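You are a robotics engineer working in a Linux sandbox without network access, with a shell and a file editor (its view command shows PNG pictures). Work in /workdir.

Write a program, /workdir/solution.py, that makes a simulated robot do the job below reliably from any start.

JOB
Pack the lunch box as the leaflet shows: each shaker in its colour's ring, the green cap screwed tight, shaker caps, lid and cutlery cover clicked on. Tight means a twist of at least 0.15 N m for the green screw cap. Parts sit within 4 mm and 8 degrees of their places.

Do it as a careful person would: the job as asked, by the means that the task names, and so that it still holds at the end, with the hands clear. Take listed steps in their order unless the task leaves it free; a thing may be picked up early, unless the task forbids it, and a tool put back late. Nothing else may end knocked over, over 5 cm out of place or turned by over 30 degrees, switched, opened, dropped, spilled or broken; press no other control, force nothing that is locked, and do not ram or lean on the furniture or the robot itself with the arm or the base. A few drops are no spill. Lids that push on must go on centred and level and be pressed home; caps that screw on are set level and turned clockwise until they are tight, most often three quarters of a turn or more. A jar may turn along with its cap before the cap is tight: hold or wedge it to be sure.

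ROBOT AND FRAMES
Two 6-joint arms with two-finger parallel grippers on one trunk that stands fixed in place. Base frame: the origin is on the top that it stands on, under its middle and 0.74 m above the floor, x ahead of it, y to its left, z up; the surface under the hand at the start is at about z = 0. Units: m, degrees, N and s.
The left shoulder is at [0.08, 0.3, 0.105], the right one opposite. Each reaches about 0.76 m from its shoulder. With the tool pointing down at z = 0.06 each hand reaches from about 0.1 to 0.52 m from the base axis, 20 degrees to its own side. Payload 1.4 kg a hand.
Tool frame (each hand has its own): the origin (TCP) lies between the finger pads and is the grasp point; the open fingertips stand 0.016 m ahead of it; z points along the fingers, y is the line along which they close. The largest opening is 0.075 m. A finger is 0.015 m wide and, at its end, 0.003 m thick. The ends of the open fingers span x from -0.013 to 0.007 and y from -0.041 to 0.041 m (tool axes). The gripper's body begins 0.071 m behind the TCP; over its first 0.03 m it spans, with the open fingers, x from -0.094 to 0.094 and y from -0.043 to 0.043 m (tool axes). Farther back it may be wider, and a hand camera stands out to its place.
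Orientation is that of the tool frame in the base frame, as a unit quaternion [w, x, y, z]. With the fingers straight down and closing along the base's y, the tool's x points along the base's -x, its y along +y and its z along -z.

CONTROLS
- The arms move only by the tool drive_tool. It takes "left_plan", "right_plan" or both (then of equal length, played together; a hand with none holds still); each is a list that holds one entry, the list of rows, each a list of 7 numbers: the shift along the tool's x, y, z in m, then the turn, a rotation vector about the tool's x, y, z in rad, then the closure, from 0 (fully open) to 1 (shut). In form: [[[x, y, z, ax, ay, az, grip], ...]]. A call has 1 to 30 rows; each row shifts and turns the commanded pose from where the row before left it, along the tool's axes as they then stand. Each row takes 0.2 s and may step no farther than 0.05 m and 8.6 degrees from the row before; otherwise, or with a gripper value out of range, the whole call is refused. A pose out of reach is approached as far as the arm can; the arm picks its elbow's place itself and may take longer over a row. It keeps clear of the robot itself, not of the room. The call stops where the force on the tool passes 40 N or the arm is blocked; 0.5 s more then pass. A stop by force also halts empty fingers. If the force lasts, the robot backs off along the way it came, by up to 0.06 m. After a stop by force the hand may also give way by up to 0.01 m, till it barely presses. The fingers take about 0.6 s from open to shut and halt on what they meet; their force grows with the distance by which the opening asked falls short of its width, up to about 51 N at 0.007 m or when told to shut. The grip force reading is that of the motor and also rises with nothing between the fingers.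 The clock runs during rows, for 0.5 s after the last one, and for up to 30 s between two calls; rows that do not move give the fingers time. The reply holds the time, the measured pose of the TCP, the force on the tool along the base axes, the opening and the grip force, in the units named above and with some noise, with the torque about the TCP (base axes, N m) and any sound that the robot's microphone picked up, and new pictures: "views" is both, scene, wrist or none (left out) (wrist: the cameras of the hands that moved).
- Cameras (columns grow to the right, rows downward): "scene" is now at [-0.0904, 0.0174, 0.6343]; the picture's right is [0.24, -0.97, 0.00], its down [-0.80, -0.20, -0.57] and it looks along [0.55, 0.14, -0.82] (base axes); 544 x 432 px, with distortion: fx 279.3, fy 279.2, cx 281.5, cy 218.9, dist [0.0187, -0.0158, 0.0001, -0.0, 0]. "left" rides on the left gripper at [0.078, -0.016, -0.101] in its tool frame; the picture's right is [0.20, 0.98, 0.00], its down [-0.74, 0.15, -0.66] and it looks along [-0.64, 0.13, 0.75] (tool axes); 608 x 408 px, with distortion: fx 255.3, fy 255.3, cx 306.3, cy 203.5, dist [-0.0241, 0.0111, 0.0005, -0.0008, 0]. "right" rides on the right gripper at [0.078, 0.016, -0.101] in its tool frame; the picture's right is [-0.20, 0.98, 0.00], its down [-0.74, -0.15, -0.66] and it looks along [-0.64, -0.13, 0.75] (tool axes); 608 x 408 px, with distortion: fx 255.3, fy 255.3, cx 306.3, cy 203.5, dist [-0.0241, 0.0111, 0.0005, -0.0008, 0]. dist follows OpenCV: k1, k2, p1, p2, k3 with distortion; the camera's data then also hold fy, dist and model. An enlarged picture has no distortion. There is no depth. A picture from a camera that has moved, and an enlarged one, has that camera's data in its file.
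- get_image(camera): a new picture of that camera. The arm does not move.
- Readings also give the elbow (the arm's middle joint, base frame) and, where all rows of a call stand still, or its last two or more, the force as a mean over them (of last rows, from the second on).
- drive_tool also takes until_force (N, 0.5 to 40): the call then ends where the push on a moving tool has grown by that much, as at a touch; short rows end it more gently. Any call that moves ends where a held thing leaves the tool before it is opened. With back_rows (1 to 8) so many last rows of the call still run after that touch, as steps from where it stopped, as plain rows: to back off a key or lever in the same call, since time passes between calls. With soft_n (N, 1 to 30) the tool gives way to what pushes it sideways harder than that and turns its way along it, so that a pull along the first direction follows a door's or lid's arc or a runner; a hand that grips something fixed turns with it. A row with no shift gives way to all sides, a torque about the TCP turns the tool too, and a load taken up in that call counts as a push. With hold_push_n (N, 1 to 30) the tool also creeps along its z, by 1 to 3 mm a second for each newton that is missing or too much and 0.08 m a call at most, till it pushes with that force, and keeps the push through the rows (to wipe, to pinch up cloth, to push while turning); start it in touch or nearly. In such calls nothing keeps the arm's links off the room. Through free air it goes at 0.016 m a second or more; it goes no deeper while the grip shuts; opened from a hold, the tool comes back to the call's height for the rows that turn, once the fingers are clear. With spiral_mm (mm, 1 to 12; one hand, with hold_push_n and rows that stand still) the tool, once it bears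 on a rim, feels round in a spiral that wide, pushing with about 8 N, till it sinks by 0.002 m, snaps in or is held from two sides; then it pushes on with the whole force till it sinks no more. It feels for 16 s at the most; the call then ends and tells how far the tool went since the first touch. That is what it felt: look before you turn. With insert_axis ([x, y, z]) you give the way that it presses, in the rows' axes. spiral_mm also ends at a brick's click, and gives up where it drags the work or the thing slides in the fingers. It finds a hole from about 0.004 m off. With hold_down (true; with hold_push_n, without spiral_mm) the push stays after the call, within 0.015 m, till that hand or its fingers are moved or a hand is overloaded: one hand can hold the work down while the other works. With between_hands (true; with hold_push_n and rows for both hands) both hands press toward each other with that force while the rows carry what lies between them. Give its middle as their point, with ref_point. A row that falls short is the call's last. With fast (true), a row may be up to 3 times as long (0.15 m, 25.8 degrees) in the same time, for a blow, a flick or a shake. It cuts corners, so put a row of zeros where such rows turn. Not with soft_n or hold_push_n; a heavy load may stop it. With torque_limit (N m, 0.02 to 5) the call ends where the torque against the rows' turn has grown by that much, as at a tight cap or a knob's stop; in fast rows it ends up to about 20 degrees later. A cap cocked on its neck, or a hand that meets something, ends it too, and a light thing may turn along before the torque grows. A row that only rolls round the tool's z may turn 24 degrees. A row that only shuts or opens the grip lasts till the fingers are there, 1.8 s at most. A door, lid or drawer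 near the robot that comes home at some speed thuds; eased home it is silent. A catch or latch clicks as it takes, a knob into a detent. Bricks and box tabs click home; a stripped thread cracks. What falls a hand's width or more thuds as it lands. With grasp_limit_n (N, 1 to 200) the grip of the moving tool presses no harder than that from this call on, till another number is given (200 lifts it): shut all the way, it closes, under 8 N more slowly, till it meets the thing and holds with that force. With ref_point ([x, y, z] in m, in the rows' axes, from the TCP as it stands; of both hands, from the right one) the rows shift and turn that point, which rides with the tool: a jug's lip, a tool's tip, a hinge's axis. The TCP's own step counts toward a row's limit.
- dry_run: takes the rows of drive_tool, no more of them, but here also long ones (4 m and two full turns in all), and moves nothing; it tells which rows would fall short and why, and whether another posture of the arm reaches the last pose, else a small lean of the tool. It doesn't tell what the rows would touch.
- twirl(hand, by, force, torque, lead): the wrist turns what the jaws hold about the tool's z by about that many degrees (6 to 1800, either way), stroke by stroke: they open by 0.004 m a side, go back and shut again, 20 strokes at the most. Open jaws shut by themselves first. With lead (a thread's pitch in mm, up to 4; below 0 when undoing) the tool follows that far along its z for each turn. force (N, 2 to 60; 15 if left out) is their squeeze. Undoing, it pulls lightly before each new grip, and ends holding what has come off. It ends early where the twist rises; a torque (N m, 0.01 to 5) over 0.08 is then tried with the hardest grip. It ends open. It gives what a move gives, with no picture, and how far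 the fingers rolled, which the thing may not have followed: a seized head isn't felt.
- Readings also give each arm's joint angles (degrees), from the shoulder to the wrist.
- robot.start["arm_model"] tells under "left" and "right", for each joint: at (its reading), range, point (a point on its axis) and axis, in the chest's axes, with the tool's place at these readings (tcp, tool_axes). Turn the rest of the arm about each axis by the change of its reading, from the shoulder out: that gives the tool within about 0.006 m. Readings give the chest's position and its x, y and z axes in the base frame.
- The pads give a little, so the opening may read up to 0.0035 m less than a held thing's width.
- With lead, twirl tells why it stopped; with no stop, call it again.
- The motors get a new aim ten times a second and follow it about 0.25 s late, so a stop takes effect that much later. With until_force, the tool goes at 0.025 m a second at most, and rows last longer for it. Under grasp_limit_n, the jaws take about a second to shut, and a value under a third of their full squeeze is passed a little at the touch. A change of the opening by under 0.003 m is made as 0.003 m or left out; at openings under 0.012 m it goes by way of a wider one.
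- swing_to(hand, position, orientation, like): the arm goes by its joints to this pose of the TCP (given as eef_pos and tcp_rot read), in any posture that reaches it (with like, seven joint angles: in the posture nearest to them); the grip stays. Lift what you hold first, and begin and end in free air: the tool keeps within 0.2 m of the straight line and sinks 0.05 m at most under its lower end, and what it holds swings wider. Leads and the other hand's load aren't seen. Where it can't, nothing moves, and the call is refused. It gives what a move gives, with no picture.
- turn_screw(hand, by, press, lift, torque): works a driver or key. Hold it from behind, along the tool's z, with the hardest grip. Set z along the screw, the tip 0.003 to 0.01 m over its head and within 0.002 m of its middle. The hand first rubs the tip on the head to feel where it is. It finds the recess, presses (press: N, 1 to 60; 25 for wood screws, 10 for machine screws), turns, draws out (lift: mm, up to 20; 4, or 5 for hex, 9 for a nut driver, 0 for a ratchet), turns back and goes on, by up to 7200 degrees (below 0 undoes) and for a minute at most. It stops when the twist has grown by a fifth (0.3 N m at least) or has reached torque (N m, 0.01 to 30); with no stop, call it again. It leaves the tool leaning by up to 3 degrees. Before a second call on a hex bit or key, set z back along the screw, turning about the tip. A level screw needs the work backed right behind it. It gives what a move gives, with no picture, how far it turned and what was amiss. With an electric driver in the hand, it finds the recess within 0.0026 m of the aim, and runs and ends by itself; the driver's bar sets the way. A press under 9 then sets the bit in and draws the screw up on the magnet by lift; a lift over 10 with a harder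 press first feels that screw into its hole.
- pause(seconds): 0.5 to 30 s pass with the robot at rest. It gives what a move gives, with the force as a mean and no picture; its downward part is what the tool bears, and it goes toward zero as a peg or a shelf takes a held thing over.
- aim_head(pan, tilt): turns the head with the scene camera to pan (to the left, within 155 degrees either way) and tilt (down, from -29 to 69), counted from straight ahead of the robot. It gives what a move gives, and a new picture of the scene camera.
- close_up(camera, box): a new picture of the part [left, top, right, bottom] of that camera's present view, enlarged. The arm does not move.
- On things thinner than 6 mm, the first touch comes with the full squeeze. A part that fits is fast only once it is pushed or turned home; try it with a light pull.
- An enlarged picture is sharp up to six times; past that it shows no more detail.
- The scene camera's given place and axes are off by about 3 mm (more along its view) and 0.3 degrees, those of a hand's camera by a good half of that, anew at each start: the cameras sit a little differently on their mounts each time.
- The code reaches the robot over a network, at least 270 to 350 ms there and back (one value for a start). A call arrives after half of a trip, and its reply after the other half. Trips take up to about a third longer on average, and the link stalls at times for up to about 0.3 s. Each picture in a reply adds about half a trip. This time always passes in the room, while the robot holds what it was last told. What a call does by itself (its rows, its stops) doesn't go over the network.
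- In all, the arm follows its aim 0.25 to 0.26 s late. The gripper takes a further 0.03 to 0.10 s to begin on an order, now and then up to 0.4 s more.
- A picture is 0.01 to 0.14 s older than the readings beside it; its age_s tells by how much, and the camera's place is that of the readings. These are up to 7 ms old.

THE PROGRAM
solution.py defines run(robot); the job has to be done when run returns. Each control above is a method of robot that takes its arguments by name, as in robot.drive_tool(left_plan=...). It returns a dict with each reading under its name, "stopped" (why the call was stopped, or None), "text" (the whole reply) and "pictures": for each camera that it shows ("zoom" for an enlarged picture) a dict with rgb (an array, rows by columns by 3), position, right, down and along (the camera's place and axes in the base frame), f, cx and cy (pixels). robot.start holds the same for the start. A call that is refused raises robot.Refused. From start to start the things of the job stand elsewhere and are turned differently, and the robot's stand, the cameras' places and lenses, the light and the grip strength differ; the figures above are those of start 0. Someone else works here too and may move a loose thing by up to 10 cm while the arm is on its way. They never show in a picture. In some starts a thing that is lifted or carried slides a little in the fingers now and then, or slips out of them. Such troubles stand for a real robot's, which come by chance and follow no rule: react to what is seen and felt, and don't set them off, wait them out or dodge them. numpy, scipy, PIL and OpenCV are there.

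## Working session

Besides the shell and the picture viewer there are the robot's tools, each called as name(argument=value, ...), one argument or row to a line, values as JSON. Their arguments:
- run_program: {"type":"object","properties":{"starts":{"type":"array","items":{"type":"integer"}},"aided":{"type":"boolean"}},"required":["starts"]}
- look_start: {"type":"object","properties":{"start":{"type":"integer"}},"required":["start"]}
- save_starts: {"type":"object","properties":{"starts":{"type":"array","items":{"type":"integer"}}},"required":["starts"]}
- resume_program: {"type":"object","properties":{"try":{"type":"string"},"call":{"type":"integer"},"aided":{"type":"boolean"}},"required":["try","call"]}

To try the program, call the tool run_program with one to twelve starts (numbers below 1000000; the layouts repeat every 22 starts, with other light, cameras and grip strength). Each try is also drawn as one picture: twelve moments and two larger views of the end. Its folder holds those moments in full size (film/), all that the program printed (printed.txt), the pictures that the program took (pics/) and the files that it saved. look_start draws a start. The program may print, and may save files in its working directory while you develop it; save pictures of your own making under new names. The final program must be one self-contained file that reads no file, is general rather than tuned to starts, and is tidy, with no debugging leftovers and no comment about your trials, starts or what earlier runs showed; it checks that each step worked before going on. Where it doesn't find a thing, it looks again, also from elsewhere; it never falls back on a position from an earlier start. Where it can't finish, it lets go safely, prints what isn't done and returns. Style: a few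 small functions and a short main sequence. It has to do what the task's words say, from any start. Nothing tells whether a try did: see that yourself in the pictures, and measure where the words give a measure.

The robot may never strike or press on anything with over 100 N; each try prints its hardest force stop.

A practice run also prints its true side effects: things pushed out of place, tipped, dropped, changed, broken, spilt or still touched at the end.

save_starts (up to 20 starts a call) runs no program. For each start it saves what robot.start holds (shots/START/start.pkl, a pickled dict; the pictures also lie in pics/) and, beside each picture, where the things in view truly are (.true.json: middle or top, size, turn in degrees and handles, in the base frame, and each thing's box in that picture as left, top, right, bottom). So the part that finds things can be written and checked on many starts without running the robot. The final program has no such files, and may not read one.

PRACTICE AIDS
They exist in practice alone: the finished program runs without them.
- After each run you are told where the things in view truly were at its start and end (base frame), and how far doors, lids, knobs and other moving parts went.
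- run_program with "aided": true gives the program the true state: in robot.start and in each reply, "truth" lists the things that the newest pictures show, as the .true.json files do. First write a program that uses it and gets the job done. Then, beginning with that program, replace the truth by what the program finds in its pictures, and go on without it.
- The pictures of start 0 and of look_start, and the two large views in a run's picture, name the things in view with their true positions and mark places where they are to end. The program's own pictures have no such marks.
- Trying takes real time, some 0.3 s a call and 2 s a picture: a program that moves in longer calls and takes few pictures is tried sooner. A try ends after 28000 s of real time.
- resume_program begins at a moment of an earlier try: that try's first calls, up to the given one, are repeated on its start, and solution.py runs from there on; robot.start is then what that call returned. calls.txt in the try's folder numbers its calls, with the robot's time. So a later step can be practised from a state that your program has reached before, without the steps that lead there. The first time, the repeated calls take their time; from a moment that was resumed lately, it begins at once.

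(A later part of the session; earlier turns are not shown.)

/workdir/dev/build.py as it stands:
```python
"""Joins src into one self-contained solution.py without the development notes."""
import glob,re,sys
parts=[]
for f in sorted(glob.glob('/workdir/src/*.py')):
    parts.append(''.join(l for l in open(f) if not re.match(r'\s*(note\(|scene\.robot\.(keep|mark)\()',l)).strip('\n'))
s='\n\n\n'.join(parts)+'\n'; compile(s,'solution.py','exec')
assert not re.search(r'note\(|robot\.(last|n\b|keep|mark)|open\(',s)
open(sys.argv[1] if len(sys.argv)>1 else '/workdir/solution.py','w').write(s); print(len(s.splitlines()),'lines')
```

```bash
cd /workdir; cat src/k_plan.py; sed -n 1,58p src/c_parts.py
```

```text
# ---------------------------------------------------------------- choosing how to hold things

# `grasp` is the tool's pose in the thing's frame. It leans by `tilt` along the jaws and by `sway` across them.
Hold = namedtuple('Hold', 'arm grasp width gape tilt sway')
STROKE = 30


def holds(scene, part, tilts=(0, 12, -12, 24, -24, 35, -35, 45, -45, -55), sways=None):
    """The ways to hold a part, each with its cost. A ball takes any lean, anything else is set askew by a sway."""
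    (low, high), ball = part.kind.pads, part.kind is TOMATO
    for tilt, sway in product(tilts, sways or ((0, 13, -13) if ball else (0,))):
        axes = turn(y=-tilt) @ DOWN
        x, _, z = carried(axes, PAD).T
        middle = x[z - z.min() < high - low].mean()
        if part.fallen:  # The fingertips have to stay above the table.
            middle = max(middle, x.max() + 2 - part.kind.half) if tilt > 0 else min(middle, x.min() - 2 + part.kind.half)
        pad = pose((0, 0, (low + high) / 2), (sway, 0, 0)) @ shift(-middle, 0, (low - high) / 2 - z.min())
        for (angle, along, across, width), arm in product(part.kind.holds, scene.arms):
            cost = (tilt / 15) ** 2 + (sway / (15 if ball else 7)) ** 2 + 5 * part.failures.count((arm.hand, tilt))
            gape = width + 5 + (0 if ball else abs(sway) / 2)
            yield cost, Hold(arm, turn(z=angle) @ shift(along, across) @ pad @ axes, width, gape, tilt, sway)


def headroom(scene, part, at):
    """How far a part has to rise from a pose to be clear over all that is near."""
    near = [other for other in scene.parts.values() if other is not part and other.known and other.kind is not LEAFLET
            and apart(other.pose, at) < other.kind.radius + part.kind.radius + 20]
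    tops = [other.pose[2, 3] + other.kind.height + 10 - at[2, 3] for other in near]
    return max(*tops, part.kind.height - part.kind.pads[0] + 18, 30)


def way_in(kind):
    """The poses, from its target, that a part goes through. A divider dips its near end in and pushes the box along by
    it, which leaves room for the far end."""
    return [shift(-kind.half - out, 0, up) @ turn(y=-np.degrees(dip / kind.half)) @ shift(kind.half)
            for out, up, dip in ((-6, 43.4, 12), (3.5, 29, 12), (8, 28, 1), (3, 6, 0)) if kind.thin]


def strain(part, hold, joints):
    """The cost of pressing a part on in a posture. The robot stops where the command leads the tool by about 140 mm,
    or where the command meets its guard."""
    hand, aim = hold.arm.hand, joints + hold.arm.lead(joints, 30)
    give = norm((tool_at(hand, aim) - tool_at(hand, joints))[:3, 3])
    slanting = (not part.kind.period) * (hold.tilt / 11) ** 2
    return np.clip(give - 100, 0, 50) ** 2 / 60 + np.clip(5 - crowding(aim, hold.width), 0, 30) + slanting


def stance(scene, part, at, hold):
    """Of the tool poses for a hold on a part at a pose, the best: its cost and the pose."""
    rise = headroom(scene, part, at)
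    pressed = part.kind in (BLACK_CAP, WHITE_CAP, GREEN_CAP, LID, COVER) and at[2, 3] > 25
    extras = [turn(z=-STROKE), turn(z=STROKE)] if part.kind is GREEN_CAP and pressed else way_in(part.kind)[:2]
    options = []
    for spin in np.arange(0, 360, part.kind.period or 15):
        tool = at @ turn(z=spin) @ hold.grasp
        if ease(scene, hold.arm, tool, hold.gape) > 1:
            tools = [shift(z=up) @ tool for up in (0, 8, 20, rise)] + [at @ turn(z=spin) @ extra @ hold.grasp for extra in extras]
            spare = min(ease(scene, hold.arm, each, hold.gape) for each in (tool, *tools[3:]))
            if spare > 1:
                joints = hold.arm.solve(tool)
                cramped = max(2 - spare / 5, 0) ** 2 + max(4 - spare, 0) ** 2
                options.append((cramped + (joints[5] / 150) ** 2 + (pressed and strain(part, hold, joints)), tools))
    if not options:
        return np.inf, None
    costs, tools = (np.array(column) for column in zip(*options))
    gaps = room(scene, np.concatenate(tools), *hand_points(hold.arm.hand, hold.gape), part).reshape(len(tools), -1).min(1)
    costs += np.maximum(8 - gaps, 0) ** 2 / 6 + np.maximum(1.5 - gaps, 0) ** 2 * 5
    costs += (part.kind in CUTLERY and at[2, 3] > 50) * (hold.tilt / 7) ** 2  # Its tray takes an exact hand.
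    return costs.min(), tools[costs.argmin(), 0]


def rated(scene, part, at, options):
    """Pairs of cost and hold, with the cost of a stance at a pose added; the best first."""
    options = [(cost + stance(scene, part, at, hold)[0], hold) for cost, hold in options]
    return sorted((option for option in options if option[0] < 100), key=lambda option: option[0])


def free_spots(scene, part):
    """The poses on the table where a part would lie well clear of all others."""
    spots = np.array([pose((x, y, 0), (0, 0, angle)) for x in range(100, 520, 20) for y in range(-460, 720, 20)
                      for angle in np.arange(0, part.kind.period or 1, 30)])
    outline = part.kind.hem[:len(part.kind.hem) // 2]
    spots = spots[[scene.beyond(carried(spot, outline)).max() < 20 for spot in spots]]
    points = np.concatenate([outline * (share, share, 0) + (0, 0, 17) for share in (1, 0.65, 0.25)])
    gaps = [room(scene, batch, points, np.full(len(points), 16), part) for batch in np.array_split(spots, len(spots) // 100)]
    return spots[np.concatenate(gaps) > 0]


def stretch(arm, points, least, most):
    """How far some points lie nearer to an arm or farther from it than is handy."""
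    distance = norm(points[..., :2] - foot(arm.hand)[:2], axis=-1)
    return np.maximum(least - distance, 0) + np.maximum(distance - most, 0)


def turn_round(scene, part):
    """A hold from above on a fallen part, and a spot to lay it on with its top toward that arm, which can then stand it up."""
    spots = free_spots(scene, part)
    for _, hold in rated(scene, part, part.pose, holds(scene, part, (60, -70, 75, 90, -90, 105, -110, 125, -125)))[:3]:
        awkward = stretch(hold.arm, spots[:, :3, 3], 370, 430) + 0.1 * norm(spots[:, :2, 3] - part.pose[:2, 3], axis=1)
        for spot, veer in product(spots[np.argsort(awkward)[:40:4]], (0, 40, -40, 80, -80)):
            spot = spot @ turn(z=heading(foot(hold.arm.hand) - spot[:3, 3]) + veer) @ part.kind.toppled
            if stance(scene, part, spot, hold)[0] < 8 and rated(scene, part, spot, holds(scene, part, (45, -45))):
                return hold, spot
    return None, None


def plan(scene, part, target):
    """How to take a part to a target: the hold, if there is one, and the spot where it first has to be put down for
    another, if any."""
    takes, gives = (rated(scene, part, at, holds(scene, part)) for at in (part.steady, target))
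    if not gives:
        raise Trouble(f'no hand can get at the place of the {part.name}')
    best = [(cost, hold, None) for cost, hold in rated(scene, part, target, takes)[:1]] or [(np.inf, None, None)]
    if part.fallen and (not takes or takes[0][0] > 40):
        return turn_round(scene, part)
    if not takes and not part.kind.thin and part.kind not in (LID, COVER):
        takes = rated(scene, part, part.steady, holds(scene, part, sways=(14, -14, 26, -26)))
    if not takes:
        return None, None
    if best[0][0] > takes[0][0] + gives[0][0] + 8 and not part.kind.thin:
        spots = free_spots(scene, part)
        awkward = sum(stretch(each[0][1].arm, spots[:, :3, 3], 250, 370) for each in (takes, gives))
        for count, spot in enumerate(spots[np.argsort(awkward + 0.05 * norm(spots[:, :2, 3] - target[:2, 3], axis=1))[:1200:4]]):
            if count >= 15 and min(option[0] for option in best) < takes[0][0] + gives[0][0] + 18 + count / 3:
                break
            if (first := rated(scene, part, spot, takes[:4])) and (second := rated(scene, part, spot, gives[:4])):
                best.append((first[0][0] + second[0][0] + 8, first[0][1], spot))
    cost, hold, spot = min(best, key=lambda option: option[0])
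    note('plan', part.name, round(cost, 1), hold and (hold.arm.hand, hold.tilt + hold.sway / 100), None if spot is None else twist(spot)[[0, 1, 5]].round(), round(takes[0][0], 1), round(gives[0][0], 1))
    return hold, spot
# ---------------------------------------------------------------- parts

# For each colour: its tint less that of the table's wood, and how much that varies.
COLOURS = {
    'wood': ((0, 0, 0), (0.45, 0.04, 0.06)),
    'teal': ((-0.5, -0.85, 0.27), (0.6, 0.22, 0.08)),
    'white': ((0.25, -0.12, 0.21), (0.3, 0.04, 0.05)),
    'black': ((-1.3, -0.08, 0.17), (0.3, 0.1, 0.1)),
    'steel': ((-0.27, -0.11, 0.18), (0.2, 0.04, 0.05)),
    'green': ((-0.33, -0.55, -0.65), (0.4, 0.12, 0.2)),
    'orange': ((-0.29, 0.43, -0.58), (0.4, 0.08, 0.2)),
    'tomato': ((-0.33, 0.18, -1.2), (0.4, 0.06, 0.3)),
    'blue': ((-0.15, -0.62, 0.65), (0.4, 0.14, 0.12)),
    'yellow': ((-0.1, 0.02, -0.39), (0.3, 0.1, 0.11)),
    'amber': ((-0.69, 0.1, -0.6), (0.3, 0.05, 0.18)),
    'slate': ((-0.23, -0.21, 0.47), (0.35, 0.06, 0.06)),
    'walnut': ((-1.0, 0.18, -0.15), (0.3, 0.06, 0.08)),
    'oak': ((-0.4, 0.06, -0.12), (0.3, 0.05, 0.08)),
    'robot': ((-1.2, -0.1, 0.2), (0.4, 0.1, 0.1)),
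}
LIGHT = 5  # A grip under so many newtons is one for soft food.


class Kind:
    """A kind of thing, with its origin under its middle and x along its length.

    It looks the same after a turn by `period` (0: round). The first `telling` solids are those to search for, in
    steps of `step`, at the height `foot`; a find needs that `merit`. Each of the `holds` is a heading, a place along
    and across it, and the width there; the fingers cover the heights `pads` and close with `force`."""

    def __init__(self, solids, period, step, telling=1, merit=0.45, foot=0, holds=(), pads=(0, 0), force=50):
        self.solids, self.period, self.step, self.merit, self.foot = solids, period, step, merit, foot
        self.holds, self.pads, self.force, self.soft = holds, pads, force, force < LIGHT
        self.rims = [(solid.colour, *solid.rim(32 // telling)) for solid in solids[:telling]]
        self.hem = np.concatenate([np.c_[places, spans[:, k]] for _, places, _, spans in self.rims for k in (0, 1)])
        self.points = np.concatenate([solid.points for solid in solids])
        self.radius, (self.half, _, self.height) = norm(self.points[:, :2], axis=1).max(), self.points.max(0)
        length, width, _ = np.ptp(self.points, axis=0)
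        self.thin, self.long, self.small = width < 5, 5 < width < length / 1.9, self.radius < 55
        self.toppled = shift(z=self.half) @ turn(y=90) @ shift(z=-self.height / 2)

    @cached_property
    def on_side(self):
        """The kind of thing that this one is when it has toppled."""
        return Kind([Solid(solid.colour, carried(self.toppled, solid.points)) for solid in self.solids], 360, 3, len(self.solids))


def ring(colour, bore, x):
    """A ring on the box's floor, with its lead-in."""
    return [Solid(colour, drum(bore + 3, FLOOR, 11.1, x, ROW), drum(bore, FLOOR, 11.1, x, ROW)),
            Solid(colour, drum(bore + 3, 11.1, 13.3, x, ROW), lathe([(bore, 11.1), (bore + 2.8, 13.3)], x, ROW))]


def slot(angle, wall):
    """The two ribs on a wall of the box that take a divider."""
    profile = ((2, FLOOR), (5, FLOOR), (2, 35.5), (5, 39.5), (4.2, 39.5))
    ribs = ([(x, side * y, z) for x in (wall - 5, wall) for y, z in profile] for side in (-1, 1))
    return [Solid('teal', carried(turn(z=angle), rib)) for rib in ribs]
```

```bash
cd /workdir; python3 dev/build.py && python3 tmp/lint.py; cp solution.py tmp/solution_057.py; rm -rf tmp/src_057; cp -r src tmp/src_057
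```

```text
2380 lines
unused local rest scene
unused local click scene
unused local screw scene
[(1997, 134), (2001, 138)]
```

run_program(
  starts=[342,343,344,345,346,347,348,349,350,351,352,353],
)

```text
start 342: the program ran to its end; ended at 1881 s after 874 calls; force stops 0; side effects: none; picture: runs/057_start342/film.png
truly, at the start (base frame, m): lunch box middle [0.242, 0.378, 0.021], turned -9.0 degrees; long divider middle [0.485, 0.383, 0.024], turned -99.0 degrees; short divider middle [0.442, 0.39, 0.024], turned -99.0 degrees; ice pack middle [0.217, -0.005, 0.018], turned -33.0 degrees; frittata square middle [0.221, 0.226, 0.015], turned -58.0 degrees; frittata square middle [0.356, 0.072, 0.019], turned -67.0 degrees; orange tomato middle [0.364, -0.004, 0.012], turned -135.0 degrees; orange tomato middle [0.612, 0.098, 0.012], turned 14.0 degrees; orange tomato middle [0.493, 0.15, 0.018], turned 133.0 degrees; dressing pot middle [0.364, 0.237, 0.022], turned 143.0 degrees; salt shaker middle [0.158, 0.138, 0.022], turned 127.0 degrees; pepper shaker middle [0.278, 0.117, 0.022], turned -14.0 degrees; travel fork middle [0.438, 0.587, 0.016], turned -73.0 degrees; travel spoon middle [0.489, 0.602, 0.016], turned -73.0 degrees; green screw cap middle [0.521, -0.003, 0.008], turned -158.0 degrees; white shaker cap middle [0.432, 0.273, 0.006], turned -43.0 degrees
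truly, at the end (base frame, m): lunch box middle [0.251, 0.411, 0.021], turned -49.0 degrees; travel fork middle [0.24, 0.402, 0.063], turned -48.0 degrees; travel spoon middle [0.26, 0.419, 0.063], turned -49.0 degrees; lunch box lid middle [0.251, 0.411, 0.054], turned -49.0 degrees; cutlery cover middle [0.251, 0.411, 0.077], turned 131.0 degrees; tomato dish middle [0.24, -0.765, 0.005], turned -90.0 degrees; serving platter middle [0.365, -0.49, 0.008], turned -90.0 degrees
Trouble: the fingers missed the frittata 2
The lunch box is packed.

start 343: the program ran to its end; ended at 2162 s after 1023 calls; force stops 0; side effects: none; picture: runs/057_start343/film.png
truly, at the start (base frame, m): lunch box middle [0.195, 0.459, 0.021], turned -94.0 degrees; long divider middle [0.489, 0.422, 0.024], turned -83.0 degrees; short divider middle [0.445, 0.416, 0.024], turned -83.0 degrees; ice pack middle [0.589, 0.123, 0.018], turned 92.0 degrees; frittata square middle [0.37, 0.3, 0.021], turned -44.0 degrees; frittata square middle [0.403, 0.111, 0.015], turned -163.0 degrees; orange tomato middle [0.319, 0.191, 0.012], turned 17.0 degrees; orange tomato middle [0.39, 0.204, 0.018], turned -67.0 degrees; orange tomato middle [0.229, 0.082, 0.012], turned 163.0 degrees; dressing pot middle [0.256, 0.214, 0.022], turned -126.0 degrees; salt shaker middle [0.18, 0.051, 0.022], turned 51.0 degrees; pepper shaker middle [0.252, 0.286, 0.022], turned 22.0 degrees; travel fork middle [0.365, 0.674, 0.016], turned -118.0 degrees; travel spoon middle [0.412, 0.65, 0.016], turned -118.0 degrees; green screw cap middle [0.072, 0.13, 0.008], turned -111.0 degrees; white shaker cap middle [0.313, 0.457, 0.006], turned -139.0 degrees
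truly, at the end (base frame, m): lunch box middle [0.17, 0.515, 0.021], turned -45.0 degrees; travel fork middle [0.161, 0.508, 0.063], turned -45.0 degrees; travel spoon middle [0.179, 0.523, 0.063], turned -45.0 degrees; lunch box lid middle [0.17, 0.515, 0.054], turned 135.0 degrees; cutlery cover middle [0.17, 0.515, 0.077], turned 135.0 degrees; cutlery rest middle [0.39, 0.664, 0.006], turned -118.0 degrees; serving platter middle [0.365, -0.39, 0.008], turned -90.0 degrees
Trouble: the black cap is not where it was
Trouble: the cover is not where it was
The lunch box is packed.

start 344: the program ran to its end; ended at 1785 s after 840 calls; force stops 0; side effects: none; picture: runs/057_start344/film.png
truly, at the start (base frame, m): lunch box middle [0.251, 0.389, 0.021], turned -170.0 degrees; long divider middle [0.476, 0.361, 0.024], turned -92.0 degrees; short divider middle [0.432, 0.363, 0.024], turned -92.0 degrees; ice pack middle [0.244, 0.103, 0.018], turned -14.0 degrees; frittata square middle [0.161, 0.193, 0.015], turned -117.0 degrees; frittata square middle [0.422, 0.028, 0.019], turned 175.0 degrees; orange tomato middle [0.584, 0.02, 0.012], turned 90.0 degrees; orange tomato middle [0.291, -0.035, 0.012], turned 178.0 degrees; orange tomato middle [0.442, 0.134, 0.012], turned 8.0 degrees; dressing pot middle [0.075, 0.143, 0.022], turned -81.0 degrees; salt shaker middle [0.251, 0.027, 0.022], turned 155.0 degrees; pepper shaker middle [0.501, -0.02, 0.022], turned 151.0 degrees; travel fork middle [0.395, 0.579, 0.016], turned -98.0 degrees; travel spoon middle [0.448, 0.572, 0.016], turned -98.0 degrees; green screw cap middle [0.343, 0.241, 0.008], turned 146.0 degrees; white shaker cap middle [0.255, 0.206, 0.006],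 turned -10.0 degrees
truly, at the end (base frame, m): lunch box middle [0.262, 0.414, 0.021], turned 141.0 degrees; travel fork middle [0.27, 0.424, 0.063], turned 140.0 degrees; travel spoon middle [0.253, 0.403, 0.063], turned 140.0 degrees; lunch box lid middle [0.262, 0.414, 0.054], turned 141.0 degrees; cutlery cover middle [0.262, 0.414, 0.077], turned 141.0 degrees; tomato dish middle [0.24, -0.765, 0.005], turned -90.0 degrees; serving platter middle [0.365, -0.49, 0.008], turned -90.0 degrees; cutlery rest middle [0.422, 0.578, 0.006], turned -98.0 degrees
Trouble: the fingers missed the frittata 2
Trouble: the left hand cannot get there with the frittata 2
The lunch box is packed.

start 345: the program ran to its end; ended at 1868 s after 909 calls; force stops 0; side effects: none; picture: runs/057_start345/film.png
truly, at the start (base frame, m): lunch box middle [0.298, 0.319, 0.021], turned -82.0 degrees; long divider middle [0.491, 0.242, 0.024], turned -93.0 degrees; short divider middle [0.447, 0.245, 0.024], turned -93.0 degrees; ice pack middle [0.32, 0.004, 0.018], turned -75.0 degrees; frittata square middle [0.603, -0.12, 0.015], turned 100.0 degrees; frittata square middle [0.567, -0.044, 0.015], turned 22.0 degrees; orange tomato middle [0.353, -0.137, 0.012], turned 180.0 degrees; orange tomato middle [0.376, -0.091, 0.012], turned -96.0 degrees; orange tomato middle [0.312, -0.087, 0.012], turned 95.0 degrees; dressing pot middle [0.222, -0.022, 0.022], turned 72.0 degrees; salt shaker middle [0.213, 0.159, 0.022], turned 77.0 degrees; pepper shaker middle [0.297, 0.143, 0.022], turned -42.0 degrees; travel fork middle [0.368, 0.538, 0.016], turned -95.0 degrees; travel spoon middle [0.421, 0.534, 0.016], turned -95.0 degrees; green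 screw cap middle [0.139, 0.146, 0.008], turned 147.0 degrees; white shaker cap middle [0.188, -0.11, 0.006], turned 150.0 degrees
truly, at the end (base frame, m): lunch box middle [0.292, 0.322, 0.021], turned -82.0 degrees; travel fork middle [0.279, 0.32, 0.063], turned -83.0 degrees; travel spoon middle [0.305, 0.323, 0.063], turned -83.0 degrees; lunch box lid middle [0.292, 0.322, 0.054], turned -82.0 degrees; cutlery cover middle [0.292, 0.322, 0.077], turned -83.0 degrees; frittata wedge middle [0.272, -0.38, 0.025], turned 0.0 degrees; serving platter middle [0.365, -0.59, 0.008], turned -90.0 degrees; cutlery rest middle [0.395, 0.539, 0.006], turned -95.0 degrees; frittata wedge middle [0.272, -0.3, 0.025], turned 0.0 degrees
The lunch box is packed.

start 346: the program ran to its end; ended at 1877 s after 913 calls; force stops 0; side effects: none; picture: runs/057_start346/film.png
truly, at the start (base frame, m): lunch box middle [0.201, 0.517, 0.021], turned -90.0 degrees; long divider middle [0.369, 0.505, 0.024], turned -90.0 degrees; short divider middle [0.325, 0.505, 0.024], turned -90.0 degrees; ice pack middle [0.205, 0.255, 0.018], turned 4.0 degrees; frittata square middle [0.423, 0.111, 0.015], turned 38.0 degrees; frittata square middle [0.204, 0.17, 0.015], turned 155.0 degrees; orange tomato middle [0.309, 0.356, 0.012], turned 144.0 degrees; orange tomato middle [0.472, 0.286, 0.012], turned 107.0 degrees; orange tomato middle [0.288, 0.209, 0.018], turned 68.0 degrees; salt shaker middle [-0.044, 0.152, 0.022], turned -130.0 degrees; pepper shaker middle [0.013, 0.45, 0.022], turned 163.0 degrees; travel fork middle [0.268, 0.735, 0.016], turned -105.0 degrees; travel spoon middle [0.319, 0.722, 0.016], turned -105.0 degrees; green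 screw cap middle [-0.039, 0.259, 0.008], turned -74.0 degrees; white shaker cap middle [-0.045, 0.422, 0.006], turned 89.0 degrees; black shaker cap middle [0.115, 0.161, 0.006], turned -20.0 degrees
truly, at the end (base frame, m): lunch box middle [0.201, 0.515, 0.021], turned -90.0 degrees; travel fork middle [0.187, 0.516, 0.063], turned -90.0 degrees; travel spoon middle [0.213, 0.514, 0.063], turned -91.0 degrees; lunch box lid middle [0.201, 0.515, 0.054], turned 90.0 degrees; cutlery cover middle [0.201, 0.515, 0.077], turned 90.0 degrees; divider holder middle [0.346, 0.505, 0.009], turned -91.0 degrees; cutlery rest middle [0.294, 0.731, 0.006], turned -105.0 degrees; serving platter middle [0.265, -0.34, 0.008], turned -90.0 degrees
Trouble: the left arm was stopped: stopped in row 7 (left hand): the held thing left the tool; the commanded pose is now the measured one
The lunch box is packed.

start 347: the program ran to its end; ended at 1965 s after 925 calls; force stops 0; side effects: none; picture: runs/057_start347/film.png
truly, at the start (base frame, m): lunch box middle [0.301, 0.306, 0.021], turned -88.0 degrees; long divider middle [0.479, 0.322, 0.024], turned -102.0 degrees; short divider middle [0.436, 0.331, 0.024], turned -102.0 degrees; ice pack middle [0.136, 0.162, 0.018], turned 180.0 degrees; frittata square middle [0.431, 0.159, 0.019], turned 36.0 degrees; frittata square middle [0.567, 0.01, 0.015], turned 27.0 degrees; orange tomato middle [0.454, 0.053, 0.012], turned -82.0 degrees; orange tomato middle [0.414, -0.036, 0.012], turned 23.0 degrees; orange tomato middle [0.298, -0.058, 0.012], turned -88.0 degrees; dressing pot middle [0.281, 0.114, 0.022], turned -131.0 degrees; salt shaker middle [0.133, -0.076, 0.022], turned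 -55.0 degrees; pepper shaker middle [0.27, 0.009, 0.022], turned -27.0 degrees; travel fork middle [0.427, 0.54, 0.016], turned -92.0 degrees; travel spoon middle [0.479, 0.538, 0.016], turned -92.0 degrees; white shaker cap middle [0.63, 0.024, 0.006], turned -155.0 degrees; black shaker cap middle [0.202, 0.014, 0.006], turned 26.0 degrees
truly, at the end (base frame, m): lunch box middle [0.3, 0.308, 0.021], turned -88.0 degrees; travel fork middle [0.288, 0.308, 0.063], turned -88.0 degrees; travel spoon middle [0.313, 0.309, 0.063], turned -89.0 degrees; lunch box lid middle [0.3, 0.308, 0.054], turned -88.0 degrees; cutlery cover middle [0.3, 0.308, 0.077], turned 91.0 degrees; serving platter middle [0.365, -0.54, 0.008], turned -90.0 degrees; frittata wedge middle [0.272, -0.33, 0.025], turned 0.0 degrees; tomato dish middle [0.24, -0.815, 0.005], turned -90.0 degrees
truly, parts that move: green gift box right inner wall turns from 90 (shut) to 0 (open) degrees: 0 at the start, 0 to 0 on the way, 0 at the end
Trouble: the left hand cannot get there with the frittata 1
Trouble: the fingers missed the frittata 1
Trouble: the right hand cannot get there with the white cap
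Trouble: no hand can get at the white cap
The lunch box is packed.

start 348: the program ran to its end; ended at 3206 s after 1216 calls; force stops 0; side effects: none; picture: runs/057_start348/film.png
truly, at the start (base frame, m): lunch box middle [0.295, 0.193, 0.021], turned -92.0 degrees; long divider middle [0.489, 0.166, 0.024], turned -82.0 degrees; short divider middle [0.446, 0.16, 0.024], turned -82.0 degrees; ice pack middle [0.069, 0.138, 0.018], turned 163.0 degrees; frittata square middle [0.462, -0.159, 0.021], turned -57.0 degrees; frittata square middle [0.396, 0.026, 0.015], turned -103.0 degrees; orange tomato middle [0.074, -0.066, 0.012], turned 169.0 degrees; orange tomato middle [0.339, -0.24, 0.012], turned -149.0 degrees; orange tomato middle [0.392, -0.168, 0.018], turned -160.0 degrees; dressing pot middle [0.294, -0.132, 0.022], turned -131.0 degrees; salt shaker middle [0.178, -0.065, 0.022], turned -109.0 degrees; pepper shaker middle [0.098, -0.129, 0.022], turned -171.0 degrees; travel fork middle [0.415, 0.422, 0.016], turned -95.0 degrees; travel spoon middle [0.468, 0.418, 0.016], turned -95.0 degrees; green screw cap middle [0.182, -0.207, 0.008], turned -3.0 degrees; white shaker cap middle [0.464, -0.25, 0.006], turned -19.0 degrees
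truly, at the end (base frame, m): lunch box middle [0.295, 0.193, 0.021], turned -92.0 degrees; long divider middle [0.29, 0.157, 0.028], turned -95.0 degrees; short divider middle [0.444, 0.16, 0.024], turned -82.0 degrees; ice pack middle [0.069, 0.138, 0.018], turned 163.0 degrees; frittata square middle [0.462, -0.159, 0.021], turned -57.0 degrees; frittata square middle [0.396, 0.026, 0.015], turned -103.0 degrees; orange tomato middle [0.074, -0.066, 0.012], turned 169.0 degrees; orange tomato middle [0.339, -0.24, 0.012], turned -149.0 degrees; orange tomato middle [0.392, -0.168, 0.018], turned -160.0 degrees; dressing pot middle [0.294, -0.132, 0.022], turned -131.0 degrees; salt shaker middle [0.178, -0.065, 0.022], turned -109.0 degrees; pepper shaker middle [0.098, -0.129, 0.022], turned -171.0 degrees; travel fork middle [0.415, 0.422, 0.016], turned -95.0 degrees; travel spoon middle [0.468, 0.418, 0.016], turned -95.0 degrees; green screw cap middle [0.182, -0.207, 0.008], turned -3.0 degrees; white shaker cap middle [0.464, -0.25, 0.006], turned -19.0 degrees
Trouble: the left arm was stopped: stopped in row 11 (left hand): the held thing left the tool; the commanded pose is now the measured one
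Trouble: no hand can get at the long divider
Trouble: no hand can get at the long divider
Trouble: no hand can get at the long divider
Trouble: no hand can get at the long divider
Trouble: not found: long divider
Trouble: no hand can get at the long divider
Trouble: not found: long divider
Trouble: not found: long divider
Trouble: the right hand cannot get there with the long divider
Not done: long divider, short divider, frittata 1, frittata 2, ice pack, tomato 1, tomato 2, tomato 3, pepper shaker, salt shaker, pot, black cap, white cap, green cap, lid, spoon, fork, cover

start 349: the program ran to its end; ended at 3013 s after 1424 calls; force stops 0; side effects: none; picture: runs/057_start349/film.png
truly, at the start (base frame, m): lunch box middle [0.31, 0.164, 0.021], turned -84.0 degrees; long divider middle [0.487, 0.118, 0.024], turned -94.0 degrees; short divider middle [0.443, 0.121, 0.024], turned -94.0 degrees; ice pack middle [0.251, -0.02, 0.018], turned -86.0 degrees; frittata square middle [0.444, -0.24, 0.015], turned -13.0 degrees; frittata square middle [0.418, -0.133, 0.021], turned -24.0 degrees; orange tomato middle [0.212, -0.101, 0.012], turned -89.0 degrees; orange tomato middle [0.616, -0.157, 0.012], turned 74.0 degrees; orange tomato middle [0.157, -0.056, 0.012], turned 95.0 degrees; dressing pot middle [0.165, 0.094, 0.022], turned -169.0 degrees; salt shaker middle [0.33, 0.009, 0.022], turned -83.0 degrees; pepper shaker middle [0.188, -0.269, 0.022], turned 17.0 degrees; travel fork middle [0.402, 0.424, 0.016], turned -98.0 degrees; travel spoon middle [0.455, 0.417, 0.016], turned -98.0 degrees; green screw cap middle [0.132, 0.028, 0.008], turned 17.0 degrees; white shaker cap middle [0.277, -0.109, 0.006], turned 126.0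 degrees
truly, at the end (base frame, m): lunch box middle [0.306, 0.173, 0.021], turned -86.0 degrees; travel fork middle [0.295, 0.17, 0.063], turned -85.0 degrees; travel spoon middle [0.321, 0.171, 0.063], turned -86.0 degrees; lunch box lid middle [0.306, 0.173, 0.054], turned -86.0 degrees; cutlery cover middle [0.306, 0.173, 0.077], turned 95.0 degrees; frittata wedge middle [0.272, -0.48, 0.025], turned 0.0 degrees; frittata wedge middle [0.272, -0.4, 0.025], turned 0.0 degrees; frittata wedge middle [0.404, -0.48, 0.025], turned 180.0 degrees; serving platter middle [0.365, -0.69, 0.008], turned -90.0 degrees; frittata board middle [0.338, -0.4, 0.006], turned -90.0 degrees; frittata wedge middle [0.272, -0.32, 0.025], turned 0.0 degrees; pepper tin middle [0.16, 0.845, 0.009], turned 4.0 degrees; frittata wedge middle [0.404, -0.4, 0.025], turned 180.0 degrees
Trouble: the long divider does not go into its place
Trouble: the long divider does not go into its place
Trouble: the long divider does not go into its place
Trouble: the long divider is not where it was
Trouble: the fingers missed the long divider
Trouble: the left hand cannot get there with the long divider
The lunch box is packed.

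start 350: the program ran to its end; ended at 2059 s after 990 calls; force stops 0; side effects: none; picture: runs/057_start350/film.png
truly, at the start (base frame, m): lunch box middle [0.253, 0.581, 0.021], turned -160.0 degrees; long divider middle [0.485, 0.44, 0.024], turned -94.0 degrees; short divider middle [0.441, 0.443, 0.024], turned -94.0 degrees; ice pack middle [0.291, 0.218, 0.018], turned 177.0 degrees; frittata square middle [0.569, 0.203, 0.015], turned -160.0 degrees; frittata square middle [0.157, 0.219, 0.015], turned -65.0 degrees; orange tomato middle [0.329, 0.375, 0.012], turned -101.0 degrees; orange tomato middle [0.509, 0.138, 0.018], turned 83.0 degrees; orange tomato middle [0.398, 0.05, 0.012], turned -51.0 degrees; dressing pot middle [0.288, 0.093, 0.022], turned 121.0 degrees; salt shaker middle [0.096, 0.421, 0.022], turned -27.0 degrees; pepper shaker middle [0.384, 0.326, 0.022], turned -154.0 degrees; travel fork middle [0.426, 0.695, 0.016], turned -97.0 degrees; travel spoon middle [0.479, 0.689, 0.016], turned -97.0 degrees; green screw cap middle [0.564, 0.089, 0.008], turned 98.0 degrees; white shaker cap middle [0.163, 0.442, 0.006], turned 108.0 degrees
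truly, at the end (base frame, m): lunch box middle [0.252, 0.579, 0.021], turned -161.0 degrees; travel fork middle [0.247, 0.591, 0.063], turned -160.0 degrees; travel spoon middle [0.257, 0.566, 0.063], turned -161.0 degrees; lunch box lid middle [0.252, 0.579, 0.054], turned -161.0 degrees; cutlery cover middle [0.252, 0.579, 0.077], turned 19.0 degrees
Trouble: the left arm was stopped: out of reach
The lunch box is packed.

start 351: the program ran to its end; ended at 2080 s after 969 calls; force stops 0; side effects: none; picture: runs/057_start351/film.png
truly, at the start (base frame, m): lunch box middle [0.305, 0.381, 0.021], turned -93.0 degrees; long divider middle [0.475, 0.369, 0.024], turned -86.0 degrees; short divider middle [0.432, 0.366, 0.024], turned -86.0 degrees; ice pack middle [0.152, 0.161, 0.018], turned 49.0 degrees; frittata square middle [0.241, 0.104, 0.015], turned -106.0 degrees; frittata square middle [0.406, 0.194, 0.021], turned 110.0 degrees; orange tomato middle [0.297, 0.097, 0.012], turned 109.0 degrees; orange tomato middle [0.323, 0.039, 0.012], turned -83.0 degrees; orange tomato middle [0.573, 0.091, 0.012], turned -64.0 degrees; dressing pot middle [0.111, 0.417, 0.022], turned 144.0 degrees; salt shaker middle [0.309, 0.176, 0.022], turned -22.0 degrees; pepper shaker middle [0.084, 0.046, 0.022], turned -99.0 degrees; travel fork middle [0.435, 0.576, 0.016], turned -89.0 degrees; travel spoon middle [0.488, 0.577, 0.016], turned -89.0 degrees; green screw cap middle [0.258, -0.008, 0.008], turned 0.0 degrees; white shaker cap middle [0.518, -0.057, 0.006], turned -59.0 degrees
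truly, at the end (base frame, m): lunch box middle [0.304, 0.379, 0.021], turned -93.0 degrees; travel fork middle [0.29, 0.379, 0.063], turned -93.0 degrees; travel spoon middle [0.318, 0.379, 0.063], turned -93.0 degrees; lunch box lid middle [0.304, 0.379, 0.054], turned 87.0 degrees; cutlery cover middle [0.304, 0.379, 0.077], turned 87.0 degrees; tomato dish middle [0.24, -0.765, 0.005], turned -90.0 degrees; serving platter middle [0.365, -0.49, 0.008], turned -90.0 degrees; frittata wedge middle [0.272, -0.28, 0.025], turned 0.0 degrees
Trouble: the fingers missed the fork
The lunch box is packed.

start 352: the program ran to its end; ended at 3351 s after 1620 calls; force stops 0; side effects: none; picture: runs/057_start352/film.png
truly, at the start (base frame, m): lunch box middle [0.305, 0.249, 0.021], turned -97.0 degrees; long divider middle [0.486, 0.246, 0.024], turned -85.0 degrees; short divider middle [0.442, 0.242, 0.024], turned -85.0 degrees; ice pack middle [0.428, -0.124, 0.018], turned -92.0 degrees; frittata square middle [0.173, 0.139, 0.015], turned 85.0 degrees; frittata square middle [0.542, -0.154, 0.015], turned -13.0 degrees; orange tomato middle [0.558, -0.073, 0.012], turned -99.0 degrees; orange tomato middle [0.595, -0.019, 0.012], turned -143.0 degrees; orange tomato middle [0.414, 0.068, 0.018], turned 116.0 degrees; dressing pot middle [0.128, -0.135, 0.022], turned -170.0 degrees; salt shaker middle [0.121, 0.18, 0.022], turned -119.0 degrees; pepper shaker middle [0.278, 0.008, 0.022], turned 177.0 degrees; travel fork middle [0.421, 0.471, 0.016], turned -118.0 degrees; travel spoon middle [0.468, 0.446, 0.016], turned -118.0 degrees; green screw cap middle [0.248, -0.052, 0.008], turned 171.0 degrees; white shaker cap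 middle [0.099, 0.098, 0.006], turned -153.0 degrees
truly, at the end (base frame, m): lunch box middle [0.304, 0.247, 0.021], turned -97.0 degrees; travel fork middle [0.291, 0.25, 0.063], turned -98.0 degrees; travel spoon middle [0.318, 0.246, 0.063], turned -98.0 degrees; lunch box lid middle [0.304, 0.247, 0.054], turned 82.0 degrees; cutlery cover middle [0.304, 0.247, 0.077], turned 83.0 degrees; frittata wedge middle [0.272, -0.38, 0.025], turned 0.0 degrees; serving platter middle [0.365, -0.59, 0.008], turned -90.0 degrees; frittata wedge middle [0.272, -0.3, 0.025], turned 0.0 degrees
Trouble: the long divider does not go into its place
Trouble: the long divider does not go into its place
Trouble: the long divider does not go into its place
Trouble: the left hand cannot get there with the long divider
Trouble: no hand can get at the long divider
Trouble: no hand can get at the long divider
Trouble: no hand can get at the long divider
Trouble: no hand can get at the long divider
Trouble: the fingers missed the spoon
Trouble: the fingers missed the spoon
The lunch box is packed.

start 353: the program ran to its end; ended at 1743 s after 809 calls; force stops 0; side effects: none; picture: runs/057_start353/film.png
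truly, at the start (base frame, m): lunch box middle [0.306, 0.266, 0.021], turned -87.0 degrees; long divider middle [0.487, 0.261, 0.024], turned -100.0 degrees; short divider middle [0.443, 0.268, 0.024], turned -100.0 degrees; ice pack middle [0.302, -0.003, 0.018], turned -110.0 degrees; frittata square middle [0.251, 0.101, 0.015], turned 41.0 degrees; frittata square middle [0.355, -0.144, 0.015], turned -114.0 degrees; orange tomato middle [0.418, 0.142, 0.012], turned -32.0 degrees; orange tomato middle [0.484, 0.101, 0.018], turned -19.0 degrees; orange tomato middle [0.375, -0.027, 0.018], turned -167.0 degrees; dressing pot middle [0.086, 0.125, 0.022], turned 34.0 degrees; salt shaker middle [0.285, -0.127, 0.022], turned 106.0 degrees; pepper shaker middle [0.183, 0.112, 0.022], turned -82.0 degrees; travel fork middle [0.411, 0.468, 0.016], turned -91.0 degrees; travel spoon middle [0.464, 0.467, 0.016], turned -91.0 degrees; green screw cap middle [0.135, -0.139, 0.008], turned 99.0 degrees; white shaker cap middle [0.539, -0.104, 0.006], turned -162.0 degrees
truly, at the end (base frame, m): lunch box middle [0.303, 0.267, 0.021], turned -87.0 degrees; travel fork middle [0.289, 0.267, 0.063], turned -87.0 degrees; travel spoon middle [0.316, 0.268, 0.063], turned -87.0 degrees; lunch box lid middle [0.303, 0.267, 0.054], turned -87.0 degrees; cutlery cover middle [0.303, 0.267, 0.077], turned 94.0 degrees; frittata wedge middle [0.272, -0.38, 0.025], turned 0.0 degrees; serving platter middle [0.365, -0.59, 0.008], turned -90.0 degrees; frittata wedge middle [0.272, -0.3, 0.025], turned 0.0 degrees; frittata wedge middle [0.404, -0.38, 0.025], turned 180.0 degrees
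The lunch box is packed.
```

```bash
cd /workdir; python3 dev/ver.py 057 2>&1 | tail -5; cd tmp/w; python3 ../../dev/meas.py 057 2>&1 | cut -c1-200 | tail -30
```

```text
057_start349 ['1331', '1452']
057_start350 ['772', '962']
057_start351 ['834', '976']
057_start352 ['1475', '1632']
057_start353 ['707', '825']
057_start342 0.85 F1 0.9/-0° | F2 1.5/-1° | ice 1.2/-0° | T1 0.7 | T2 0.6 | T3 1.3 | black 0.3 | white 0.4 | green 1.1
/workdir/runs/057_start343 none
057_start344 0.87 F1 2.0/-0° | F2 1.0/0° | ice 0.6/-1° | T1 0.5 | T2 0.4 | T3 0.4 | black 0.6 | white 1.1 | green 0.3
057_start345 0.88 F1 0.7/-0° | F2 0.9/0° | ice 1.0/-0° | T1 0.7 | T2 0.8 | T3 0.8 | black 0.7 | white 0.2 | green 0.8
057_start346 0.90 F1 0.5/-0° | F2 1.2/0° | ice 0.8/-0° | T1 0.6 | T2 0.5 | T3 0.9 | black 1.2 | white 0.8 | green 1.1
057_start347 0.89 F1 1.3/0° | F2 0.7/-0° | ice 0.8/-0° | T1 0.7 | T2 0.6 | T3 0.8 | black 0.8 | white 0.1 | green 1.3
/workdir/runs/057_start348 none
057_start349 0.86 F1 0.8/0° | F2 1.4/-0° | ice 1.4/-0° | T1 0.7 | T2 0.8 | T3 0.7 | black 0.3 | white 0.6 | green 1.1
057_start350 0.85 F1 0.5/-0° | F2 0.7/0° | ice 0.6/-0°? | T1 0.3 | T2 0.2 | T3 0.6 | black 1.1? | white 1.1 | green 0.6
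057_start351 0.88 F1 0.8/-0° | F2 0.6/0° | ice 0.4/0° | T1 0.6 | T2 1.2 | T3 1.2 | black 0.7 | white 0.6 | green 1.3
057_start352 0.89 F1 0.4/0° | F2 1.1/0° | ice 0.7/-0° | T1 0.6 | T2 0.7 | T3 0.4 | black 0.7 | white 0.3 | green 0.8
057_start353 0.91 F1 1.1/-0° | F2 1.5/0° | ice 1.3/-0° | T1 0.7 | T2 0.7 | T3 0.6 | black 0.1 | white 0.7 | green 0.5
```

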